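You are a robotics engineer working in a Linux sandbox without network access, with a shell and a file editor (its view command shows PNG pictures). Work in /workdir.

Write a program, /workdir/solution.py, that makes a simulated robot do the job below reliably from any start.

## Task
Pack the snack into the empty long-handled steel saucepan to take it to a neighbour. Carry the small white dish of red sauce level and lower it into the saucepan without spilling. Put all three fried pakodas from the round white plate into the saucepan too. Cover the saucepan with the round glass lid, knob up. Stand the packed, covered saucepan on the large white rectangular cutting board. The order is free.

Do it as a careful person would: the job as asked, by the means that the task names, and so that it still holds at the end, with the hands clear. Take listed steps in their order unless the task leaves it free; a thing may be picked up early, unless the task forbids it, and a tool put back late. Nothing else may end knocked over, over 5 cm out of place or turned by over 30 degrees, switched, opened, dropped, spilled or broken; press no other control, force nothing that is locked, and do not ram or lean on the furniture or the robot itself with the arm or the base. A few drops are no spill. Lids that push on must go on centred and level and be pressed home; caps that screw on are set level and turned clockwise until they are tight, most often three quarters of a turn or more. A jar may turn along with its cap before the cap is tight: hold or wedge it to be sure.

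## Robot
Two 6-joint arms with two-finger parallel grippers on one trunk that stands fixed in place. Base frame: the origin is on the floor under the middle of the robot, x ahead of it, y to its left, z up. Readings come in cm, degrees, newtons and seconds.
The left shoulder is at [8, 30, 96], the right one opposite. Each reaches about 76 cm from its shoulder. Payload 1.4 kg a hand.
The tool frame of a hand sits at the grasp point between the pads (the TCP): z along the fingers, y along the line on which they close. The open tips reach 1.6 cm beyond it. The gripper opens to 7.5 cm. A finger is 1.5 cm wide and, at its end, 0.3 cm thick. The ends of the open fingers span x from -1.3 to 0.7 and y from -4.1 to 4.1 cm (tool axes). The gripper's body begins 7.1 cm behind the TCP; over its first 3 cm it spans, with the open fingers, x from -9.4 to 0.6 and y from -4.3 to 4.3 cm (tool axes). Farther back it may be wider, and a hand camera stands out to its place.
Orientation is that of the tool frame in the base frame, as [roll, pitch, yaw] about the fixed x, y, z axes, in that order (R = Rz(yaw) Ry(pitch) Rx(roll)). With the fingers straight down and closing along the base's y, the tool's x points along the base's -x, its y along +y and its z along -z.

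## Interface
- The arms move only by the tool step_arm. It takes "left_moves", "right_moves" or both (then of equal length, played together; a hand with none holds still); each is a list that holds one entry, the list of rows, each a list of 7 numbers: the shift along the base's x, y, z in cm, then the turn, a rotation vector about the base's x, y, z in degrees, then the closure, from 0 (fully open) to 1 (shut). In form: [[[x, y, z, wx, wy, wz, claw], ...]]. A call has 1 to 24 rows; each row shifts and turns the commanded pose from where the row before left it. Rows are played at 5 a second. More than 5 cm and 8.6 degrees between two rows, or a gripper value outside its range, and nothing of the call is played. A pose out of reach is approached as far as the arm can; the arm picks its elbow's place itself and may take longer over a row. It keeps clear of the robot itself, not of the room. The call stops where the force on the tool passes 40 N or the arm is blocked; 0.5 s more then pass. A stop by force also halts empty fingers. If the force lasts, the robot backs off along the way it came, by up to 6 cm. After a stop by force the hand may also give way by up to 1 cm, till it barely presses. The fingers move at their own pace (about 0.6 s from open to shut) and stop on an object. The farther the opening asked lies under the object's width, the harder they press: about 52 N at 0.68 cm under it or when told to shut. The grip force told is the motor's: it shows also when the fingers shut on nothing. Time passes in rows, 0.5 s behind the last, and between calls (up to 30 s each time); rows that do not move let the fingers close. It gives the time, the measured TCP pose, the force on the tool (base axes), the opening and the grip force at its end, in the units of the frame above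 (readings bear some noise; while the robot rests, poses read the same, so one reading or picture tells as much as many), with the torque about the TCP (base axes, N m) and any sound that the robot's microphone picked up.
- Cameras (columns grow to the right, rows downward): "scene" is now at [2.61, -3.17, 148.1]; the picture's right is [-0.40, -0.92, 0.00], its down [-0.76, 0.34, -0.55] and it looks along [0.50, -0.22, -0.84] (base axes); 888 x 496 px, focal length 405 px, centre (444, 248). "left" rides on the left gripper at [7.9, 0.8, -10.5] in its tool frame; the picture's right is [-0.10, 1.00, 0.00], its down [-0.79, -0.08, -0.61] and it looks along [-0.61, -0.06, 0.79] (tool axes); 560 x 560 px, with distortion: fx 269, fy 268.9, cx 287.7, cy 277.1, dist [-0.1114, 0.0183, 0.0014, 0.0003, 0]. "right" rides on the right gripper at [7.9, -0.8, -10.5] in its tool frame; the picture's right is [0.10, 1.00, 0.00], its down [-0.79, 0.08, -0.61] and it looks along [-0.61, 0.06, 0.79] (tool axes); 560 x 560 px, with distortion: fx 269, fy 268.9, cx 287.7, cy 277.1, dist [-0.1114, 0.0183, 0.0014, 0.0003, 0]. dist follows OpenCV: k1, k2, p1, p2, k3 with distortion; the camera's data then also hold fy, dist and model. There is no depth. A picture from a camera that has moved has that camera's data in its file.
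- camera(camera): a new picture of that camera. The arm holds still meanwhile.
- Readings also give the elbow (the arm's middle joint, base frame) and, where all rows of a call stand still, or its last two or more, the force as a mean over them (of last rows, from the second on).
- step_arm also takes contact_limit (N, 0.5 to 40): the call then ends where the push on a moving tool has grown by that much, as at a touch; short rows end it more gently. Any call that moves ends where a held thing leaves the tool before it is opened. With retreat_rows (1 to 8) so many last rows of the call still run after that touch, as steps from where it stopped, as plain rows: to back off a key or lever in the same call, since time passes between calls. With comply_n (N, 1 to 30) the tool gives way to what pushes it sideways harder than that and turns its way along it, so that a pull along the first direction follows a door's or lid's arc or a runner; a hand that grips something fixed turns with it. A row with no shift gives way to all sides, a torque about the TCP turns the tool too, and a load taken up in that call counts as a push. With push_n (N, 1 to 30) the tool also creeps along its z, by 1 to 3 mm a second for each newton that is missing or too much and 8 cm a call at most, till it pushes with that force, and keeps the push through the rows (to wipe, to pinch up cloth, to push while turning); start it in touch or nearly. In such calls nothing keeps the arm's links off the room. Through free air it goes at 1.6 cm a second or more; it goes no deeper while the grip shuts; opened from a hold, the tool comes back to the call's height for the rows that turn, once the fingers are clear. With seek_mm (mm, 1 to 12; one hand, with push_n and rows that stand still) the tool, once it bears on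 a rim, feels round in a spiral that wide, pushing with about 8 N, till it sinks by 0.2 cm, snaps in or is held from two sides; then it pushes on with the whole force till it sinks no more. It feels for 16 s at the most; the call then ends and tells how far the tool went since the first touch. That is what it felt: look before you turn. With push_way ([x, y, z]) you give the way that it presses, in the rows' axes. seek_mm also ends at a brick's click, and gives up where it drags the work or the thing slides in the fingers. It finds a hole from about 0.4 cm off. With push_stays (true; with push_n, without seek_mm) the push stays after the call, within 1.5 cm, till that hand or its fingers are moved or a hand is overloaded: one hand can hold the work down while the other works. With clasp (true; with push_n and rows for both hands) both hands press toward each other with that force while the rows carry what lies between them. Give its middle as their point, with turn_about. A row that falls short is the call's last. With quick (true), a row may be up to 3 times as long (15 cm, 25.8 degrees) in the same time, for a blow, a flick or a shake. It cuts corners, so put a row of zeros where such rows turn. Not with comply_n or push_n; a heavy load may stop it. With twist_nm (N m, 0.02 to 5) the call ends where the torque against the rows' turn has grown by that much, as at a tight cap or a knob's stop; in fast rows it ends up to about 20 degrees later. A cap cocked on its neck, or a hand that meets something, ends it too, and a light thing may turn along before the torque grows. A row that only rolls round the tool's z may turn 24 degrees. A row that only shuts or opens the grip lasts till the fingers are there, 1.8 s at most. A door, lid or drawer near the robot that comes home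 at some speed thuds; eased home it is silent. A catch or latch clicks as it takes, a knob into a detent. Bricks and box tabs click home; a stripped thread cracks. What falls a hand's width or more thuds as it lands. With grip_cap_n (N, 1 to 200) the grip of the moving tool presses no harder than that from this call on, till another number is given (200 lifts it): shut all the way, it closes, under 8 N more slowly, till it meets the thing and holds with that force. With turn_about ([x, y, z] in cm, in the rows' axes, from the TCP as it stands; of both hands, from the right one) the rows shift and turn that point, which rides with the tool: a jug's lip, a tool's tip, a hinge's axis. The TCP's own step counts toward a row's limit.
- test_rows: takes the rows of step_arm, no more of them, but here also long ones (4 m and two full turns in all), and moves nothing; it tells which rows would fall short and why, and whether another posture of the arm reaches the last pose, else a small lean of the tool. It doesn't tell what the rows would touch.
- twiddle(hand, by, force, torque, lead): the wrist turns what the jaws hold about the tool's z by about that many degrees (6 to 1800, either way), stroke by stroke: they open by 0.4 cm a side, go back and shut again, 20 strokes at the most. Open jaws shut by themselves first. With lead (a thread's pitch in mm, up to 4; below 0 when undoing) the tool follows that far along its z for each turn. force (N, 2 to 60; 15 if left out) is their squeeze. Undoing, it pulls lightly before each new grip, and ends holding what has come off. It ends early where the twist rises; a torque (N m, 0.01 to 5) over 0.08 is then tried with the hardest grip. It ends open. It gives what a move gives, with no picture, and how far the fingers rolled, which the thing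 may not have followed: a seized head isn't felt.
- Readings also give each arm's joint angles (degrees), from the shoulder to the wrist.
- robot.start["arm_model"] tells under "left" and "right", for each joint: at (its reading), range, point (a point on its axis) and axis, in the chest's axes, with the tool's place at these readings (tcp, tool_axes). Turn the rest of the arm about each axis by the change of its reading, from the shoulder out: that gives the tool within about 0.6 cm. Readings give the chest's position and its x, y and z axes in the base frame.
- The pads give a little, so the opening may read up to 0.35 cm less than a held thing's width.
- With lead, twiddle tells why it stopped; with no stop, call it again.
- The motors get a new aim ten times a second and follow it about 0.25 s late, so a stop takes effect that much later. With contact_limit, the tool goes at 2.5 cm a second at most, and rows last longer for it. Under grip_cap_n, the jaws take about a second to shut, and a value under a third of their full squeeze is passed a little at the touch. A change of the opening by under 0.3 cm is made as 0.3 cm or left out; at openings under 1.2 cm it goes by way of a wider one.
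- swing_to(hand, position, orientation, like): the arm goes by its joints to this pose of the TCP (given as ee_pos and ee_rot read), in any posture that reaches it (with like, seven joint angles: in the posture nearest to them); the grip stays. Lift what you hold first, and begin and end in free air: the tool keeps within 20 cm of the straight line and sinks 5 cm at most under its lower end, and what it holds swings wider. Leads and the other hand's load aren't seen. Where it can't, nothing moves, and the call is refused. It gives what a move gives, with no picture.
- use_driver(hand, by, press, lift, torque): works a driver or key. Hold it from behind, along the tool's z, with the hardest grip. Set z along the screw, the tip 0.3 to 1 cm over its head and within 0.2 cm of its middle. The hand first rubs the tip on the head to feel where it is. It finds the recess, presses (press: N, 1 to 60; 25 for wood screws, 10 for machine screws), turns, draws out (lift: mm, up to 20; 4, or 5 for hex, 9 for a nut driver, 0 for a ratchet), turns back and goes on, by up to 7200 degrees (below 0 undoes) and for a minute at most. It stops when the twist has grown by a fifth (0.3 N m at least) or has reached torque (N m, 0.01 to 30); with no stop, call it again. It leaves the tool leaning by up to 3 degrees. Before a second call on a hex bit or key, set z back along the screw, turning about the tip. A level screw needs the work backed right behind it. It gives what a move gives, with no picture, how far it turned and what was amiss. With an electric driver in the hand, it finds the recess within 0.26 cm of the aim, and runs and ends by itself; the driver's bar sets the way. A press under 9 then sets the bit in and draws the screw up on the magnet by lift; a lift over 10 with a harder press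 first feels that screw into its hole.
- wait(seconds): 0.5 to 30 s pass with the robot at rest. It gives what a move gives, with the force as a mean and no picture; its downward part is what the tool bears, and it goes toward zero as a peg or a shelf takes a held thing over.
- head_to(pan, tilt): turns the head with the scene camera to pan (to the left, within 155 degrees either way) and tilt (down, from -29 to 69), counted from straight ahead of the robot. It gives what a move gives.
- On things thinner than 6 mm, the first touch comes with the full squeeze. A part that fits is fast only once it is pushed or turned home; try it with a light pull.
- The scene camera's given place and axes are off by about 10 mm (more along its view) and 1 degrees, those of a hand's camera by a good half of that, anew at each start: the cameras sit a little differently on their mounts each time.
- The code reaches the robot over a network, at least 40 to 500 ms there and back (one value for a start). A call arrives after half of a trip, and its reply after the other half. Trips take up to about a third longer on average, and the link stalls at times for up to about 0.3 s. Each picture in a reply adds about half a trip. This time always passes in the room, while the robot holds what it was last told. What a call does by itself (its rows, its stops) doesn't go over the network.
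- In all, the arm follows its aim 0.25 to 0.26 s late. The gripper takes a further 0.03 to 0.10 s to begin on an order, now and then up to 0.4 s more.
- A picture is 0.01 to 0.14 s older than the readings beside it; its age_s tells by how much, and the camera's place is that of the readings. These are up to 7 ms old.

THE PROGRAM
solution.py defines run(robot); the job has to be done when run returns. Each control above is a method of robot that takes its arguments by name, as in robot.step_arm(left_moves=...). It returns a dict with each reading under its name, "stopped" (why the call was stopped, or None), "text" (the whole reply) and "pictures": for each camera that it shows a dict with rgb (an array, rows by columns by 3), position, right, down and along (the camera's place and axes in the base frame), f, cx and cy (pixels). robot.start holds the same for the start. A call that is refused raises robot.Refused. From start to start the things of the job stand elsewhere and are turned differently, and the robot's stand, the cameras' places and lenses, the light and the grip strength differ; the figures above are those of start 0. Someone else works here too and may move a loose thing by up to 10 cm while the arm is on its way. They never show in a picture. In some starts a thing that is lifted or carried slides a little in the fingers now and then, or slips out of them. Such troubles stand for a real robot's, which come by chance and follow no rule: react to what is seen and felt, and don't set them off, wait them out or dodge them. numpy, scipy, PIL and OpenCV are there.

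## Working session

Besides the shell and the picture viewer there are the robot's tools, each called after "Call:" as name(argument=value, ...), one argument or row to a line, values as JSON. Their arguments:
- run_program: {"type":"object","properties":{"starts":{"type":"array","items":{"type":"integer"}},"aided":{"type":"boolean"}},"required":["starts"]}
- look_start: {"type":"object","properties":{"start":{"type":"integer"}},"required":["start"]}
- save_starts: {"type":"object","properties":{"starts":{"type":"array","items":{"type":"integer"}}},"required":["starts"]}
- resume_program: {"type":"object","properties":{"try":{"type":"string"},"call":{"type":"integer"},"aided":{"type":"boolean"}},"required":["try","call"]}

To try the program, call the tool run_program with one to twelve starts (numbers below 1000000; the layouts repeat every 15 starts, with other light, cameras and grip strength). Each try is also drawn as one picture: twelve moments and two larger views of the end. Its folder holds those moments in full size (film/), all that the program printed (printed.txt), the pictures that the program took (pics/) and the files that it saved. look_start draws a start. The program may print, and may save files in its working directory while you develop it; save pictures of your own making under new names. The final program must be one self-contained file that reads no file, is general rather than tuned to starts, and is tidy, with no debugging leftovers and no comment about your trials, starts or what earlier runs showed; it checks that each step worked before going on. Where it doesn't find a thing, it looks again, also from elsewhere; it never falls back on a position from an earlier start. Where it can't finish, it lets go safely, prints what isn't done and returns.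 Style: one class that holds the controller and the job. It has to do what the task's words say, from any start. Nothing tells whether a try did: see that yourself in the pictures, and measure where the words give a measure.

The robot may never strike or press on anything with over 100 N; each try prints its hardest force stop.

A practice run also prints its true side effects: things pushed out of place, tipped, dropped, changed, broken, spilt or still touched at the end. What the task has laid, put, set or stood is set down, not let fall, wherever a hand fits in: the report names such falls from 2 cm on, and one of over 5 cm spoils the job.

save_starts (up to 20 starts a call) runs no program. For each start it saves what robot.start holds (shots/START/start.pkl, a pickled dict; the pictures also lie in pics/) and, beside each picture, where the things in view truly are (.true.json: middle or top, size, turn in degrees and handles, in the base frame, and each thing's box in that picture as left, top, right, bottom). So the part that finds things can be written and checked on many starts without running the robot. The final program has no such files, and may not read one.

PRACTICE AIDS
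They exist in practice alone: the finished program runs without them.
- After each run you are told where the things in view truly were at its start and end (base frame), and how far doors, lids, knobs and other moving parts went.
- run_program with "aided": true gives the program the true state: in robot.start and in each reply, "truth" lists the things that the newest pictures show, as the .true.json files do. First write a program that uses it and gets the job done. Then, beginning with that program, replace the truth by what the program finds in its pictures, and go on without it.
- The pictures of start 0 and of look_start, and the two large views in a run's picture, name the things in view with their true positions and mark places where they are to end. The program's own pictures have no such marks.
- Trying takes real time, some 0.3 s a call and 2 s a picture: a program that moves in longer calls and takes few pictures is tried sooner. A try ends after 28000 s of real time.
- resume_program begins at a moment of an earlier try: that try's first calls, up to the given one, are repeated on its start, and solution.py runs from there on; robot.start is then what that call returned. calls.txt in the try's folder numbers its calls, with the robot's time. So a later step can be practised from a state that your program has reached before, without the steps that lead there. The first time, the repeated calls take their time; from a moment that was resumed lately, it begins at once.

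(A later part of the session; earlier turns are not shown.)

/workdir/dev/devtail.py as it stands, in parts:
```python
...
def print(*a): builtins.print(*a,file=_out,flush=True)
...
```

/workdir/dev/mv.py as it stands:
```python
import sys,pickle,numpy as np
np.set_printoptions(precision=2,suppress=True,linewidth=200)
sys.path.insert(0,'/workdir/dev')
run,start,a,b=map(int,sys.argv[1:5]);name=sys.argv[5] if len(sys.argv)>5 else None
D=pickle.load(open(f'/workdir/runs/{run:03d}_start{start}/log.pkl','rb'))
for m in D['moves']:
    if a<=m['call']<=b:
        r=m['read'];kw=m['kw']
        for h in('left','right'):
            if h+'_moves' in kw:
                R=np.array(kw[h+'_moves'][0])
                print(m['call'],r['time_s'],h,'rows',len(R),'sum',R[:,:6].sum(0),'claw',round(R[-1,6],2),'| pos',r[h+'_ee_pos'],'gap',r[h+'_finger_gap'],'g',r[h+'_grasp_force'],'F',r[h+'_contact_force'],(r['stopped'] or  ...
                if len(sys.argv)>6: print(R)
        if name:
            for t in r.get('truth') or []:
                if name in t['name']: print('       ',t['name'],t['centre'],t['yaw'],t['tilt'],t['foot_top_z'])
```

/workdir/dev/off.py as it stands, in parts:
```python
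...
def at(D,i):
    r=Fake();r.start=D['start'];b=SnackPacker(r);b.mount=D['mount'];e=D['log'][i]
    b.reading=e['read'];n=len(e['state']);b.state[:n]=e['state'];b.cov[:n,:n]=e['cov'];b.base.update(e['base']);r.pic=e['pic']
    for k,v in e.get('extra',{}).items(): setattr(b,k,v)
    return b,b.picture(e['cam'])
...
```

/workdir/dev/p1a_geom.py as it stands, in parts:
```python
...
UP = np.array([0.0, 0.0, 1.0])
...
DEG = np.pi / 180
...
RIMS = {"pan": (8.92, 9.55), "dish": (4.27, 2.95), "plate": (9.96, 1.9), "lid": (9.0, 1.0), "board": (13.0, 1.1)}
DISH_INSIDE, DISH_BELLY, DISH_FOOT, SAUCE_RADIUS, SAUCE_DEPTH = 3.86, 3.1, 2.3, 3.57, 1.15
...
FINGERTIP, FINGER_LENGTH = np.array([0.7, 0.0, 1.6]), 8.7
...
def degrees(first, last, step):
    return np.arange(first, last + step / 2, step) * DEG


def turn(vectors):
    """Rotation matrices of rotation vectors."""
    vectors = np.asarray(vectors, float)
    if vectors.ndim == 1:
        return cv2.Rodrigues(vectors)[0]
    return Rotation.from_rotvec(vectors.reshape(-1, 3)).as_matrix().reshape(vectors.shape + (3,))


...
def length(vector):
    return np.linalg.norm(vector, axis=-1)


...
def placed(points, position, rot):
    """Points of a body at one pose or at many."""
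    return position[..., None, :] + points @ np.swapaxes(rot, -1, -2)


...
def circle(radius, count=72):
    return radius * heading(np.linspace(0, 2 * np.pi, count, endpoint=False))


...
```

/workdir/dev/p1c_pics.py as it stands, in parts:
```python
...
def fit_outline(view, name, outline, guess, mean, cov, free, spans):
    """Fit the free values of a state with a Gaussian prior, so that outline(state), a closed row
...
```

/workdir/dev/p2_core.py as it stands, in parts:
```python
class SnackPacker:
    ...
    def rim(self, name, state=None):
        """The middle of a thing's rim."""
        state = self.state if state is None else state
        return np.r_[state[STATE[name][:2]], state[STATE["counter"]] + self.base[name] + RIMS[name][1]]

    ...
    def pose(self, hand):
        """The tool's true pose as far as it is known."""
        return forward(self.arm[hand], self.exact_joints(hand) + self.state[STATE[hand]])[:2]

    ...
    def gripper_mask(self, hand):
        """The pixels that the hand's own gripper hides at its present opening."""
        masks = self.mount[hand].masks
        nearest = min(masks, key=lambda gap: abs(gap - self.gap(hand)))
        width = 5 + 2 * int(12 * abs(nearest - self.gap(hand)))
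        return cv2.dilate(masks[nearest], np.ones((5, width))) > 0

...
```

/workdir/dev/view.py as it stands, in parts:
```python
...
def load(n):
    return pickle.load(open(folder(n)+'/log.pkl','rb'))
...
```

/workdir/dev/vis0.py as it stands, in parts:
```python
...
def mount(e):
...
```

```bash
cd /workdir/dev; cat p1c_pics.py
```

```text
# ---------------------------------------------------------------------------- pictures

def read_picture(picture):
    """A picture with its camera's data, and images in which the sauce and the batter stand out bright."""
    rgb = cv2.GaussianBlur(picture["rgb"].astype(np.float32), (0, 0), 0.8)
    grey = rgb.mean(axis=2)
    white = np.percentile(grey, 98)
    cast = np.median(rgb[(grey > 0.7 * white) & (grey <= 0.95 * white)], axis=0)
    red, green, blue = np.moveaxis(rgb * cast.mean() / cast, 2, 0)
    sauce = 150 * np.maximum(red - green - np.maximum(green - blue, 0), 0) / (red + 40)
    batter = (np.minimum(red, green) - blue - np.maximum(red - 1.25 * green, 0)) / (green + 40)
    return SimpleNamespace(rgb=picture["rgb"], grey=grey, white=white, hidden=np.zeros(grey.shape, bool),
                           coloured={"dish": sauce, "pakoda": batter},
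                           position=np.array(picture["position"], float),
                           axes=nearest_rotation([picture[k] for k in ("right", "down", "along")]),
                           focal=np.array([picture["f"], picture.get("fy", picture["f"])], float),
                           centre=np.array([picture["cx"], picture["cy"]], float),
                           lens=np.array(picture.get("dist", np.zeros(5)), float))


def to_pixels(view, points):
    """Pixels of points given in the camera's own axes."""
    depth = np.maximum(points[..., 2], 1e-2)
    x, y = points[..., 0] / depth, points[..., 1] / depth
    k1, k2, p1, p2, k3 = view.lens
    r2 = np.minimum(x * x + y * y, 4.0)
    gain = 1 + r2 * (k1 + r2 * (k2 + r2 * k3))
    return view.centre + view.focal * np.stack([x * gain + 2 * p1 * x * y + p2 * (r2 + 2 * x * x),
                                                y * gain + 2 * p2 * x * y + p1 * (r2 + 2 * y * y)], -1)


def project(view, points):
    return to_pixels(view, (points - view.position) @ view.axes.T)


def visible(view, pixels):
    size = np.array(view.grey.shape[::-1])
    index = np.clip(pixels, 0, size - 1).round().astype(int)
    inside = ((pixels > 2) & (pixels < size - 3)).all(axis=-1)
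    return inside & ~view.hidden[index[..., 1], index[..., 0]]


def sample(image, pixels):
    return map_coordinates(image, [pixels[..., 1], pixels[..., 0]], order=1, mode="nearest")


def plan_view(view, name, middle, half, cell):
    """A thing's image as seen from straight above, on the level plane through a point."""
    count = next_fast_len(int(2 * half / cell))
    steps = (np.arange(count) - count / 2) * cell
    points = middle + np.stack(np.meshgrid(steps, steps, [0.0], indexing="ij"), -1)[:, :, 0]
    pixels = project(view, points)
    image = cv2.remap(view.coloured.get(name, view.grey), np.clip(pixels, -9, 2000).astype(np.float32), None,
                      cv2.INTER_LINEAR, borderMode=cv2.BORDER_REPLICATE)
    return SimpleNamespace(points=points, image=image, cell=cell, seen=visible(view, pixels))


def silhouette(name, eye, yaw=0.0):
    """The anticlockwise outline of a thing seen from a point, both relative to the middle of its rim.
    For the dish it is the outline of the sauce, as far as the rim leaves that in view."""
    if name == "board":
        sides = heading(yaw + np.repeat(np.arange(4), 18) * np.pi / 2)
        out, along = np.repeat(np.tile([BOARD_SIZE, BOARD_SIZE[::-1]], (2, 1)), 18, axis=0).T[..., None] / 2
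        points = sides * out + np.cross(UP, sides) * (along - 2) * np.tile(np.linspace(-1, 1, 18), 4)[:, None]
        return points - RIMS[name][1] * UP * (((eye - points) * sides).sum(axis=1) > 0)[:, None]
    if name == "dish":
        points = circle(SAUCE_RADIUS) - SAUCE_DEPTH * UP
        points = points + (eye - points) * SAUCE_DEPTH / (max(eye[2], 0.5) + SAUCE_DEPTH)
        return points * np.minimum(1, DISH_INSIDE / flat(points))[:, None]
    return circle(RIMS[name][0])


def outline_responses(plan, outlines):
    """For each outline, how well the edges of a plan view run along it when it lies at each cell."""
    down, across = np.gradient(cv2.GaussianBlur(plan.image, (0, 0), 0.25 / plan.cell), plan.cell)
    spectrum = fft2((down + 1j * across) ** 2 * plan.seen / (down ** 2 + across ** 2 + 20 ** 2))
    responses = []
    for outline in outlines:
        normals = -np.exp(2j * bearing(np.roll(outline, -1, axis=0) - np.roll(outline, 1, axis=0)))
        kernel = np.zeros(spectrum.shape, np.complex64)
        np.add.at(kernel, tuple(np.round(outline[:, :2] / plan.cell).astype(int).T), normals / len(outline))
        responses.append(ifft2(spectrum * fft2(kernel).conj()).real)
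    return np.array(responses)


def peaks(response, spacing, least):
    """The cells of a response's local maxima, the highest first."""
    cells = np.argwhere((response == maximum_filter(response, spacing)) & (response > least))
    return [tuple(cell) for cell in cells[np.argsort(-response[tuple(cells.T)])]]


def find_edges(view, name, pixels, units, span):
    """For each point of an outline: its outward normal, as long as its unit, the offset of the
    nearby edge from bright to dark along it, whether that edge is clear, and whether the place
    is in view. Before something white, steel may be the darker side."""
    tangent = np.roll(pixels, -1, axis=0) - np.roll(pixels, 1, axis=0)
    normal = np.stack([-tangent[:, 1], tangent[:, 0]], 1) * (units / (flat(tangent) + 1e-9))[:, None]
    offsets = np.arange(-span, span + 0.01, 0.5)
    line = pixels[:, None] + offsets[:, None] * normal[:, None]
    image = view.coloured.get(name, view.grey)
    step = sample(image, line - 0.75 * normal[:, None]) - sample(image, line + 0.75 * normal[:, None])
    if name in ("pan", "lid"):
        beyond = np.min([sample(image, line + out * normal[:, None]) for out in (1.5, 4, 7)], axis=0)
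        step = np.where(beyond > 0.62 * view.white, np.abs(step), step)
    best = (step * (1 - 0.3 * (offsets / span) ** 2)).argmax(axis=1)
    inner = np.clip(best, 1, len(offsets) - 2)
    before, at, after = (step[np.arange(len(pixels)), inner + k] for k in (-1, 0, 1))
    offset = offsets[inner] + 0.25 * np.clip((before - after) / (before - 2 * at + after - 1e-9), -2, 2)
    in_view = visible(view, line).all(axis=1)
    return normal, offset, in_view & (at > 5) & (best == inner), in_view


def fit_outline(view, name, outline, guess, mean, cov, free, spans):
    """Fit the free values of a state with a Gaussian prior, so that outline(state), a closed row
    of points in camera axes, lies on the picture's edges. Offsets count in pixels or, close to
    the camera, in larger units."""
    state = guess.copy()
    for span in spans:
        points = outline(state)
        pixels, units = to_pixels(view, points), np.clip(20 / length(points), 1, 2.5)
        normal, offset, clear, in_view = find_edges(view, name, pixels, units, span)
        slopes = np.zeros((len(pixels), len(state)))
        for k in free:
            nudged = state.copy()
            nudged[k] += 1e-4
            slopes[:, k] = ((to_pixels(view, outline(nudged)) - pixels) * normal).sum(axis=1) / units ** 2 / 1e-4
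        rest, prior = offset, np.linalg.inv(cov)
        for scale in (span / 2, span / 3, span / 4, span / 5):
            weight = clear / (1 + (rest / scale) ** 2) ** 2 / max(1.0, span / 3) ** 2
            information = prior + slopes.T @ (weight[:, None] * slopes)
            step = np.linalg.solve(information, slopes.T @ (weight * offset) + prior @ (mean - state))
            rest = offset - slopes @ step
        state = state + step
    on_edge = clear & (np.abs(rest) < 1.2)
    return SimpleNamespace(state=state, cov=np.linalg.inv(information), support=on_edge.mean(),
                           match=on_edge.sum() / max(in_view.sum(), 1))


def fit_band(view, name, middle):
    """How the lid or the dish lies near a place, from both edges of its rim: the first three values
    of the fit are its shift, the other two its tilt about x and y."""
    inner, edges = (circle(GLASS_RADIUS, 60) + 0.1 * UP, "lid") if name == "lid" else (circle(DISH_INSIDE, 60), "plate")
    band = np.vstack([circle(RIMS[name][0], 60), inner[::-1]])
    cov = np.diag(np.square([2, 2, 0.6, 10 * DEG, 10 * DEG]))

    def outline(state):
        return (placed(band, middle + state[:3], turn(np.r_[state[3:], 0])) - view.position) @ view.axes.T

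    poses = (0.4, 0, 0), (0.4, 0.3, 7), (1.1, 0.4, 6), (1.6, 0.4, 9), (2.4, 0.6, 14), (3.5, 0.7, 0)
    guesses = [np.r_[miss * way[:2], rise, tilt * DEG * np.cross(way, UP)[:2]]
               for way in circle(1, 8) for miss, rise, tilt in poses]
    fits = [fit_outline(view, edges, outline, guess, np.zeros(5), cov, range(5), (10, 6, 4, 3)) for guess in guesses]
    return max(fits, key=lambda fit: fit.support)


def looks_like(view, name, rim):
    """Whether what lies inside a rim at this place looks like the thing of that name."""
    def inside(image, *shares, rise=0.0):
        pixels = project(view, rim + rise * UP + np.vstack([circle(RIMS[name][0] * share, 36) for share in shares]))
        pixels = pixels[visible(view, pixels)]
        return sample(image, pixels) if len(pixels) > 10 else np.array([np.nan])

    if name == "dish":
        return np.percentile(inside(view.coloured[name], 0.2, 0.4, 0.6), 70) > 35
    if name == "lid":
        return np.median(inside(view.grey, 0.05, 0.1, rise=KNOB_OVER_RIM)) < 0.45 * view.white
    low, middle = np.percentile(inside(view.grey, 0.45, 0.6, 0.75, 0.82), [20, 50]) / view.white
    if name == "pan":
        return low < 0.7 and middle > 0.2 and np.percentile(inside(view.coloured["pakoda"], 0.3, 0.6, 0.8), 70) < 2 * BATTER
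    return low > 0.6


def handle_scores(view, rim):
    """For each whole degree round the saucepan, how clearly a pair of edges runs outward there."""
    angles, radii = degrees(0, 359, 1), np.linspace(11, HANDLE_END - 1.5, 24)[:, None, None]
    line = rim + radii * heading(angles) - np.interp(radii, *HANDLE_PROFILE) * UP
    offsets = np.arange(0.6, 1.7, 0.25)[:, None, None, None]
    edges, shown = [], True
    for side in (-1, 1):
        pixels = project(view, line + offsets * heading(angles + side * np.pi / 2))
        grey = sample(view.grey, pixels).reshape(len(offsets), 4, -1, len(angles))
        step = np.abs(np.median(grey[2:] - grey[:-2], axis=2)).max(axis=0)
        edges.append(step / (step + 12))
        shown = shown & visible(view, pixels).reshape(grey.shape).all(axis=(0, 2))
    return gaussian_filter1d(((np.minimum(*edges) - 0.35) * shown).mean(axis=0), 1.0, mode="wrap")


def find_pakodas(view, middle, radius):
    """The middles of the pakodas that lie within a radius of a point, at that point's height."""
    plan = plan_view(view, "pakoda", middle, radius + 4, 0.15)
    batter = ((plan.image > BATTER) & plan.seen).astype(np.uint8)
    batter = cv2.morphologyEx(batter, cv2.MORPH_CLOSE, cv2.getStructuringElement(cv2.MORPH_ELLIPSE, (5, 5)))
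    thickness = plan.cell * cv2.GaussianBlur(cv2.distanceTransform(batter, cv2.DIST_L2, 5), (0, 0), 1.5)
    cores = []
    for cell in peaks(thickness, int(1.6 / plan.cell), 0.75):
        if all(flat(plan.points[cell] - other) > 2.3 for other in cores):
            cores.append(plan.points[cell])
    if not cores:
        return []
    points, colours = plan.points[batter > 0], plan.image[batter > 0]
    distances = flat(points - np.array(cores)[:, None])
    blobs = (distances == distances.min(axis=0)) & (distances < 2.3)
    found = [points[blob].mean(axis=0) for blob in blobs if colours[blob].mean() > 1.5 * BATTER]
    return [place for place in found if flat(place - middle) < radius]


def narrow_side(view, place):
    """The direction across which a pakoda is narrowest, as a complex number with twice its angle.
    The more oblong the pakoda, the larger the number."""
    plan = plan_view(view, "pakoda", place, 3.5, 0.15)
    batter = ((plan.image > BATTER) & plan.seen & (flat(plan.points - place) < 2.5)).astype(np.uint8)
    batter = cv2.morphologyEx(batter, cv2.MORPH_CLOSE, cv2.getStructuringElement(cv2.MORPH_ELLIPSE, (11, 11)))
    points, eye = plan.points[batter > 0] @ [1, 1j, 0], view.position - place
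    return (PAKODA_MIDDLE * (eye @ [1, 1j, 0]) / eye[2]) ** 2 - 4 * np.mean((points - points.mean()) ** 2)


def gripper_outline(view):
    """The dark gripper against a bright background: its mask and its contour."""
    large = cv2.resize(view.rgb.max(axis=2).astype(np.float32), None, fx=4, fy=4, interpolation=cv2.INTER_CUBIC)
    dark = cv2.morphologyEx((large < 100).astype(np.uint8), cv2.MORPH_OPEN, np.ones((7, 7)))
    labels = cv2.connectedComponents(dark)[1]
    body = (labels == labels[int(0.9 * len(labels)), labels.shape[1] // 2]).astype(np.uint8)
    contour = max(cv2.findContours(body, cv2.RETR_EXTERNAL, cv2.CHAIN_APPROX_NONE)[0], key=len)
    return body[2::4, 2::4], contour[:, 0] / 4 - 0.375


def fit_mount(view, side, gap, position, axes):
    """The hand camera's true place and axes in the tool frame, from the corners of the fingers."""
    corners = (FINGER_CORNERS + np.outer(FINGER_SIDES, [0, gap / 2, 0])) * [1, side, 1]
    ways = np.array([[0, -1], [0, -1], [1, 0], [-1, 0], [-0.7, -0.7]]) * [side, 1]
    contour = gripper_outline(view)[1]

    def expected(x):
        return to_pixels(view, (corners - position - x[:3] @ axes) @ (turn(x[3:]) @ axes).T)

    x = np.zeros(6)
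    for windows in ([45, 45, 70, 70, 0], [12, 12, 20, 20, 14]):
        found, weight = expected(x), np.zeros((5, 1))
        for k, window in enumerate(windows):
            near = contour[flat(contour - found[k]) < window]
            if len(near):
                reach = near @ ways[k]
                found[k], weight[k] = near[reach > reach.max() - 0.6].mean(axis=0), 2 if k < 2 else 1
        fit = least_squares(lambda x: np.r_[(weight * (expected(x) - found)).ravel(),
                                            x / [0.35, 0.35, 0.8, 0.007, 0.007, 0.007]], x, loss="soft_l1")
        x = fit.x
    good = weight.all() and np.sort(np.abs(fit.fun[:10]))[-3] < 1.5
    return SimpleNamespace(position=position + x[:3] @ axes, axes=turn(x[3:]) @ axes, good=good)
```

```bash
cd /workdir/dev; cat > t_ds2.py <<'E'
exec(open('off.py').read())
np.set_printoptions(precision=2,suppress=True,linewidth=200)
def band(b,v,mid):
    band=np.vstack([circle(RIMS['dish'][0],60),circle(DISH_INSIDE,60)[::-1]]);cov=np.diag(np.square([2,2,1.5,10*DEG,10*DEG]))
    out=lambda s:(placed(band,mid+s[:3],turn(np.r_[s[3:],0]))-v.position)@v.axes.T
    G=[np.r_[m*w[:2],z,0,0] for w in circle(1,5) for m in (0.5,) for z in (-.6,0,.5)]
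    f=max([fit_outline(v,'plate',out,g,np.zeros(5),cov,range(5),(12,8,5,3)) for g in G],key=lambda f:f.support)
    c=mid+f.state[:3];n=turn(np.r_[f.state[3:],0])@UP
    m=b.mount['left'];tool=v.axes.T@m.axes;tcp=v.position-tool@m.position
    tip=tcp+tool@FINGERTIP;d=(c-tip)@n;rad=length(tip+d*n-c)
    return f'd{d:.2f} r{rad:.2f} t{length(f.state[3:])/DEG:.0f} s{f.support:.2f}',f
for d in sorted(sum([glob.glob(f'../runs/{int(r):03d}_start*') for r in sys.argv[1].split(',')],[])):
    D=pickle.load(open(d+'/log.pkl','rb'));L=D['log']
    for i,e in enumerate(L):
        if e['tag'].endswith('take/lift') and e['cam']=='left' and 'check_place' in L[i-1]['tag'] and 'dish' in e['tag']:
            o=[]
            for j in (i-1,i,i+1):
                if L[j]['cam']!='left': continue
                b,v=at(D,j);v.hidden=b.gripper_mask('left')
                mid=b.rim('dish') if j<i else b.pose('left')[0]+b.pose('left')[1]@b.held.middle if b.held else None
                if mid is not None: o.append(band(b,v,mid)[0])
            print(d[8:],i,f'th{np.degrees(np.arccos(-b.pose("left")[1][2,2])):.0f}',' | '.join(o))
E
python t_ds2.py 23,25
```

```text
023_start12 41 th47 d-1.55 r4.38 t0 s0.84 | d0.90 r3.59 t1 s0.54 | d0.88 r3.56 t4 s0.54
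023_start12 46 th24 d-1.19 r3.37 t3 s0.62 | d1.48 r3.39 t5 s0.48 | d1.58 r3.30 t7 s0.53
023_start14 43 th47 d-1.85 r3.77 t0 s0.82 | d0.99 r3.93 t1 s0.58 | d0.99 r3.87 t2 s0.57
023_start14 48 th25 d-1.34 r3.59 t1 s0.57 | d0.82 r3.77 t2 s0.52 | d0.70 r3.75 t5 s0.61
023_start17 39 th47 d-1.34 r4.12 t0 s0.86 | d1.19 r3.57 t1 s0.56 | d1.09 r3.74 t3 s0.58
023_start17 44 th24 d-1.35 r4.38 t1 s0.53 | d0.98 r3.99 t3 s0.44 | d1.28 r3.72 t6 s0.47
023_start20 38 th41 d-1.23 r3.96 t0 s0.77 | d1.15 r3.45 t2 s0.49 | d1.02 r3.59 t5 s0.53
023_start20 43 th24 d-1.25 r4.07 t2 s0.50 | d1.51 r3.46 t4 s0.44 | d1.09 r3.81 t5 s0.53
023_start23 36 th47 d-1.46 r4.04 t1 s0.75 | d1.18 r3.75 t3 s0.54 | d1.20 r3.63 t5 s0.56
023_start23 41 th27 d-1.83 r4.04 t1 s0.53 | d0.66 r4.22 t2 s0.47 | d1.26 r3.68 t4 s0.62
023_start26 38 th30 d-1.58 r4.11 t0 s0.74 | d0.96 r3.73 t3 s0.65 | d0.96 r3.68 t6 s0.66
023_start27 45 th44 d-1.31 r3.97 t0 s0.78 | d0.98 r3.55 t0 s0.53 | d1.03 r3.52 t3 s0.49
023_start27 50 th28 d-0.97 r3.49 t2 s0.56 | d0.76 r3.80 t3 s0.46 | d0.89 r3.62 t6 s0.59
023_start30 37 th36 d-1.49 r3.87 t0 s0.76 | d0.96 r3.87 t1 s0.62 | d1.15 r3.62 t4 s0.53
023_start33 42 th39 d-1.31 r3.96 t0 s0.74 | d1.05 r3.81 t1 s0.66 | d1.45 r3.25 t5 s0.50
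023_start33 47 th24 d-1.38 r4.07 t2 s0.51 | d0.79 r4.00 t1 s0.44 | d0.93 r3.79 t7 s0.56
023_start39 36 th38 d-1.42 r4.20 t0 s0.83 | d0.92 r3.80 t1 s0.70 | d0.90 r3.78 t3 s0.55
023_start39 41 th25 d-0.93 r3.41 t2 s0.54 | d0.99 r3.70 t1 s0.48 | d1.08 r3.57 t4 s0.60
023_start41 57 th30 d-1.50 r3.88 t0 s0.71 | d0.66 r3.87 t1 s0.71 | d0.67 r3.83 t4 s0.70
023_start7 58 th44 d-1.29 r4.36 t0 s0.83 | d1.21 r3.56 t3 s0.54 | d1.19 r3.56 t4 s0.51
023_start7 63 th27 d-1.56 r4.08 t1 s0.55 | d1.55 r3.47 t4 s0.46 | d1.17 r3.79 t5 s0.57
025_start26 58 th29 d-1.88 r4.08 t0 s0.73 | d1.13 r3.68 t4 s0.67 | d1.11 r3.66 t6 s0.66
025_start41 43 th33 d-1.39 r3.49 t1 s0.76 | d0.91 r3.85 t1 s0.67 | d0.88 r3.84 t2 s0.63
025_start41 48 th30 d-1.25 r3.54 t1 s0.63 | d0.90 r3.79 t1 s0.61 | d0.83 r3.82 t3 s0.70
025_start47 33 th44 d-1.97 r3.90 t1 s0.80 | d1.21 r3.19 t2 s0.51 | d1.05 r3.68 t3 s0.53
025_start47 38 th27 d-1.42 r4.11 t1 s0.56 | d1.30 r3.55 t4 s0.47 | d0.98 r3.77 t5 s0.65
025_start54 38 th38 d-1.57 r4.15 t0 s0.82 | d0.74 r3.91 t1 s0.57 | d0.77 r3.80 t2 s0.52
025_start54 43 th24 d-0.90 r3.29 t2 s0.58 | d1.17 r3.68 t3 s0.43 | d1.44 r3.34 t7 s0.52
025_start56 48 th32 d-1.43 r3.99 t0 s0.82 | d0.79 r3.86 t2 s0.68 | d0.74 r3.85 t4 s0.62
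025_start56 53 th26 d-1.31 r3.86 t1 s0.52 | d1.43 r3.59 t0 s0.47
025_start56 57 th25 d-1.51 r4.06 t2 s0.53 | d1.09 r3.87 t1 s0.47 | d0.98 r3.87 t3 s0.60
025_start57 44 th44 d-1.52 r4.18 t0 s0.73 | d0.90 r3.50 t2 s0.53 | d0.91 r3.51 t5 s0.50
025_start57 49 th24 d-1.48 r3.93 t2 s0.56 | d1.34 r3.74 t2 s0.45 | d1.22 r3.76 t5 s0.61
```

```bash
cd /workdir/dev; python mv.py 21 28 149 154 dish | cut -c1-230; cat > t_sl2.py <<'E'
exec(open('off.py').read())
np.set_printoptions(precision=1,suppress=True,linewidth=200)
for d in sorted(sum([glob.glob(f'../runs/{int(r):03d}_start*') for r in sys.argv[1].split(',')],[])):
    try: D=pickle.load(open(d+'/log.pkl','rb'))
    except Exception: continue
    M=D['moves']
    for k,m in enumerate(M):
        R=m['read']
        if R['stopped'] and 'left the' in R['stopped']:
            h='left' if '(left' in R['stopped'] else 'right';P=M[k-1]['read']
            j=k
            while j>0 and (h+'_moves' not in M[j-1]['kw'] or M[j-1]['kw'][h+'_moves'][0][-1][6]==1): j-=1
            g=M[j]['read']
            snd=[l for l in R['text'].split('\n') if 'sound' in l or 'hear' in l or 'thud' in l]
            print(d[8:],m['call'],h[0],'gap',g[h+'_finger_gap'],P[h+'_finger_gap'],R[h+'_finger_gap'],'dt %.1f'%(R['time_s']-g['time_s']),'from',np.array(g[h+'_ee_pos']),'d',np.array(R[h+'_ee_pos'])-g[h+'_ee_pos'],R['stopped'][11:17],snd)
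E
python t_sl2.py 12,13,14,21,22,23,25
```

```text
149 303.2 left rows 3 sum [0. 0. 0. 0. 0. 0.] claw 1.0 | pos [50.37, 22.42, 91.31] gap 0.39 g 49.6 F [2.6, -1.5, 2.2] 
        dip dish [51.1, 26.4, 89.2] -49.0 1 [87.5, 90.8]
151 305.7 left rows 5 sum [-0.   -0.02  2.22 -0.08  0.53 -0.17] claw 1.0 | pos [49.93, 22.39, 92.65] gap 0.37 g 50.0 F [-1.0, 0.2, -3.2] 
        dip dish [50.5, 26.3, 90.3] -48.0 4 [88.4, 92.2]
152 307.4 left rows 4 sum [ 0.44  0.01  0.88  0.02 -0.99 -0.05] claw 1.0 | pos [50.33, 22.28, 93.64] gap 0.37 g 49.9 F [-2.4, 0.7, -3.9] 
        dip dish [50.9, 26.1, 91.3] -48.0 4 [89.3, 93.2]
154 312.0 left rows 24 sum [-14.29 -20.04  12.49   0.29  -0.59 -39.99] claw 1.0 | pos [42.96, 11.76, 100.69] gap 0.0 g 36.3 F [0.8, -0.1, -1.1] stopped in row 13 (left hand): the held thing left the tool;
        dip dish [43.6, 12.3, 88.5] -64.0 0 [87.0, 90.0]
013_start1 141 l gap 3.28 3.28 1.91 dt 2.6 from [48.4 15.4 89. ] d [-0.2  0.1  1.8] row 6  []
013_start1 172 l gap 3.33 3.33 1.48 dt 4.0 from [54.3 14.1 89.2] d [-5.1  4.6  2.2] row 7  []
013_start1 186 l gap 2.74 2.74 0.23 dt 2.2 from [49.7 15.1 89.2] d [-0.3  0.1  1.6] row 5  []
013_start12 178 l gap 3.52 3.52 1.39 dt 2.6 from [49.1 12.4 89.5] d [ 0.1 -0.1  2.2] row 6  []
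013_start12 192 l gap 3.28 3.28 2.5 dt 2.8 from [54.9 18.4 89. ] d [-0.8 -0.   0.2] row 5  []
013_start12 247 l gap 3.62 3.62 2.02 dt 2.2 from [47.7 18.8 89.2] d [-0.3  0.1  1.8] row 5  []
013_start13 60 l gap 2.71 2.73 0.0 dt 5.2 from [49.5 27.1 89.5] d [-7.  -0.1  1.1] row 5  []
013_start13 106 l gap 2.5 2.5 0.0 dt 3.2 from [47.7 23.6 89.5] d [-0.4 -0.1  1.3] row 6  []
013_start13 132 l gap 2.6 2.6 0.38 dt 2.6 from [46.1 27.6 89.4] d [-0.2  0.   1.8] row 5  []
013_start13 199 l gap 0.59 5.35 0.59 dt 0.0 from [56.5 26.5 89.6] d [0. 0. 0.] row 3  []
013_start2 45 l gap 3.1 3.13 1.51 dt 4.9 from [54.  21.6 89.3] d [-4.1  0.5  3.4] row 6  []
013_start2 60 l gap 2.57 2.57 1.16 dt 4.5 from [53.  30.5 89.2] d [-1.4  0.4  2.4] row 4  []
013_start2 119 l gap 3.13 3.13 2.57 dt 2.4 from [52.2 22.6 89.4] d [-0.2 -0.1  1.1] row 4  []
013_start3 142 l gap 2.99 2.99 0.0 dt 2.8 from [53.  22.7 89.3] d [-0.  -0.   2.1] row 5  []
013_start3 157 l gap 3.38 3.38 1.56 dt 2.1 from [50.9 19.4 89.1] d [-0.4  0.1  0.8] row 5  []
013_start4 104 l gap 3.57 3.57 1.1 dt 6.4 from [46.2 20.4 89.3] d [-4.7 -3.1  5. ] row 13 []
013_start7 176 l gap 3.16 3.16 1.25 dt 2.8 from [53.7 16.6 89.6] d [-0.4  0.1  1.8] row 5  []
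013_start9 55 l gap 3.36 3.36 2.04 dt 2.9 from [48.6 25.9 89.2] d [-0.2  0.   2.1] row 6  []
013_start9 231 l gap 2.68 2.68 0.0 dt 3.6 from [54.3 23.6 89.3] d [-0.1 -0.1  1.3] row 5  []
014_start16 66 l gap 3.38 3.36 0.0 dt 4.7 from [49.  20.6 89.1] d [-0.9 -0.2  1.4] row 6  []
014_start16 107 l gap 3.34 3.34 0.0 dt 4.1 from [49.3 12.5 89.2] d [-0.5  0.2  1.4] row 5  []
014_start19 90 l gap 3.15 3.15 1.46 dt 3.4 from [43.9 12.5 89.2] d [-0.2 -0.1  1.7] row 5  []
014_start22 88 l gap 3.38 3.38 2.44 dt 2.6 from [48.8 11.9 89.6] d [ 0. -0.  1.] row 4  []
014_start26 93 l gap 3.39 3.39 2.34 dt 8.8 from [48.7 35.6 89.3] d [-1.1 -6.5  6.6] row 7  []
014_start26 110 l gap 3.36 3.36 2.7 dt 3.2 from [48.  35.  89.3] d [-0.2 -0.1  1.1] row 4  []
014_start28 143 l gap 0.18 0.16 0.0 dt 9.8 from [67.9 16.1 91.8] d [-7.2  1.9  7.5] row 10 []
014_start29 64 l gap 3.31 3.31 1.54 dt 3.8 from [48.7 30.3 89.8] d [0.1 0.1 2.6] row 6  []
014_start29 103 l gap 3.1 3.08 2.69 dt 2.9 from [49.3 21.9 89.3] d [-0.2  0.1  1.2] row 4  []
014_start29 152 l gap 0.35 0.35 0.0 dt 5.2 from [68.1 18.3 91.8] d [-7.2  1.5  7.6] row 10 []
021_start28 154 l gap 0.39 0.37 0.0 dt 8.8 from [50.4 22.4 91.3] d [ -7.4 -10.7   9.4] row 13 []
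021_start29 68 l gap 2.99 2.99 1.4 dt 16.6 from [48.9 30.2 89.7] d [ -2.8 -27.7   2.6] row 12 []
021_start29 208 r gap 4.03 4.03 0.0 dt 7.3 from [ 44.6 -33.6  92. ] d [ 1.2  0.2 10.8] row 5  []
021_start30 112 l gap 3.43 3.43 2.34 dt 10.5 from [55.5 21.5 89.8] d [-11.  -21.9  10.5] row 2  []
021_start31 85 l gap 3.53 3.53 0.29 dt 3.8 from [49.1 12.6 89.4] d [-0.1  0.   2.1] row 5  []
021_start35 88 l gap 3.14 3.14 0.0 dt 8.0 from [48.9 17.1 89.1] d [-6.8  1.4  7.4] row 6  []
021_start36 63 l gap 3.36 3.36 2.94 dt 3.4 from [43.8 20.6 89.2] d [-0.2 -0.   1.1] row 4  []
021_start36 95 l gap 4.29 3.3 0.0 dt 6.4 from [43.9 12.4 89.2] d [ 0.1 -0.1  2.3] row 5  []
021_start38 65 l gap 3.36 3.36 0.59 dt 9.6 from [48.6 25.5 89.3] d [ -6.9 -13.5  10.5] row 11 []
021_start38 104 l gap 2.5 2.5 0.0 dt 4.1 from [49.8 17.2 89.5] d [-0.2  0.1  1.7] row 5  []
021_start42 69 l gap 3.28 3.28 1.87 dt 10.4 from [48.9 20.5 89.2] d [ -5.7 -22.9  11.1] row 20 ['heard: thud']
022_start0 43 l gap 2.76 2.76 0.0 dt 3.9 from [48.4 26.5 89.5] d [-0.1  0.1  1.9] row 4  []
022_start0 195 l gap 1.25 5.35 1.25 dt 0.0 from [56.6 19.3 90. ] d [0. 0. 0.] row 3  []
022_start0 283 l gap 1.3 5.38 1.3 dt 0.0 from [52.3 16.2 90.6] d [0. 0. 0.] row 3  []
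022_start1 301 l gap 3.71 3.04 2.79 dt 5.4 from [54.2 15.1 88.9] d [-1.2  0.2  0.1] row 4  []
022_start1 403 l gap 2.0 2.0 0.0 dt 3.4 from [48.6 21.9 89.1] d [-0.4  0.6  0.1] row 7  []
022_start12 95 l gap 3.34 3.34 2.68 dt 3.1 from [49.  11.7 89.2] d [0.1 0.1 0.9] row 5  []
022_start12 350 l gap 2.76 2.76 0.0 dt 4.0 from [48.5 23.6 90. ] d [-0.7 -0.   1.2] row 5  []
022_start4 96 l gap 3.25 3.25 1.97 dt 3.3 from [45.3 19.3 89.3] d [-0.8  0.3  1.4] row 7  []
022_start4 250 l gap 2.99 2.99 0.49 dt 3.6 from [43.9 12.8 89.2] d [0.1 0.2 1.8] row 6  []
022_start5 168 l gap 3.65 3.65 2.84 dt 3.6 from [47.1 23.3 89.1] d [ 0.1 -0.1  0.2] row 6  []
022_start7 33 l gap 3.35 3.35 1.48 dt 5.2 from [48.3 20.5 89.8] d [-0.   0.1  3.3] row 14 []
022_start7 134 l gap 3.2 3.2 1.83 dt 3.0 from [51.1 16.8 90.3] d [-0.   0.   1.4] row 3  []
022_start7 184 l gap 2.73 2.73 1.36 dt 7.9 from [55.9 15.9 90. ] d [0.2 0.1 1.4] row 5  []
022_start7 277 l gap 2.5 2.54 1.09 dt 3.3 from [50.  13.  89.9] d [0.2 0.2 2.5] row 5  []
022_start7 303 l gap 3.16 3.16 1.44 dt 3.5 from [52.   9.3 90.3] d [-0.2  0.1  1.8] row 5  []
022_start7 318 l gap 3.35 3.35 0.0 dt 3.9 from [50.5  9.8 90.1] d [0.1 0.2 1.6] row 4  []
023_start27 120 l gap 2.82 2.82 0.0 dt 8.8 from [55.5 16.6 89.4] d [-5.1 -3.   8.5] row 7  []
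023_start27 256 r gap 4.0 4.0 0.0 dt 5.5 from [ 47.9 -43.5  92.7] d [0.  0.1 1.9] row 5  []
023_start33 94 l gap 2.75 2.75 1.43 dt 7.4 from [48.8 17.  89.4] d [-3.9 -1.5  8.4] row 6  []
023_start41 79 l gap 3.4 3.4 0.0 dt 3.8 from [48.3 27.4 89.8] d [0.1 0.  1.5] row 4  []
023_start41 93 l gap 0.0 5.37 0.0 dt 0.0 from [48.7 26.6 90. ] d [0. 0. 0.] row 3  []
023_start7 64 l gap 2.61 2.61 0.47 dt 3.4 from [48.7 20.9 89.8] d [-0.2 -0.1  1.6] row 5  []
023_start7 80 l gap 2.69 2.69 1.64 dt 3.0 from [49.1 19.4 89.5] d [-0.1 -0.   1.3] row 4  []
023_start7 189 l gap 2.89 2.89 0.9 dt 7.3 from [55.9 17.1 89.8] d [-4.  -1.6 10.7] row 7  []
025_start26 79 l gap 3.42 3.39 0.0 dt 4.3 from [48.3 27.5 90. ] d [0.  0.  1.6] row 5  []
025_start26 114 l gap 3.0 3.0 0.0 dt 8.6 from [48.5 35.5 89.4] d [-2.3 -7.6  7.2] row 8  []
025_start26 205 l gap 2.82 2.82 1.59 dt 7.9 from [55.  32.2 89.4] d [ -4.5 -12.    8. ] row 7  []
025_start26 252 l gap 0.33 0.3 0.0 dt 7.3 from [61.3 17.6 90.8] d [-11.2  -2.2  14.8] row 18 []
025_start56 94 l gap 2.74 2.74 1.7 dt 3.4 from [48.5 35.7 89.5] d [-0.1  0.1  2.1] row 5  []
025_start56 204 l gap 0.37 0.37 0.0 dt 4.8 from [50.7 27.1 91.1] d [ 0.1 -0.2  2.2] row 4  []
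```

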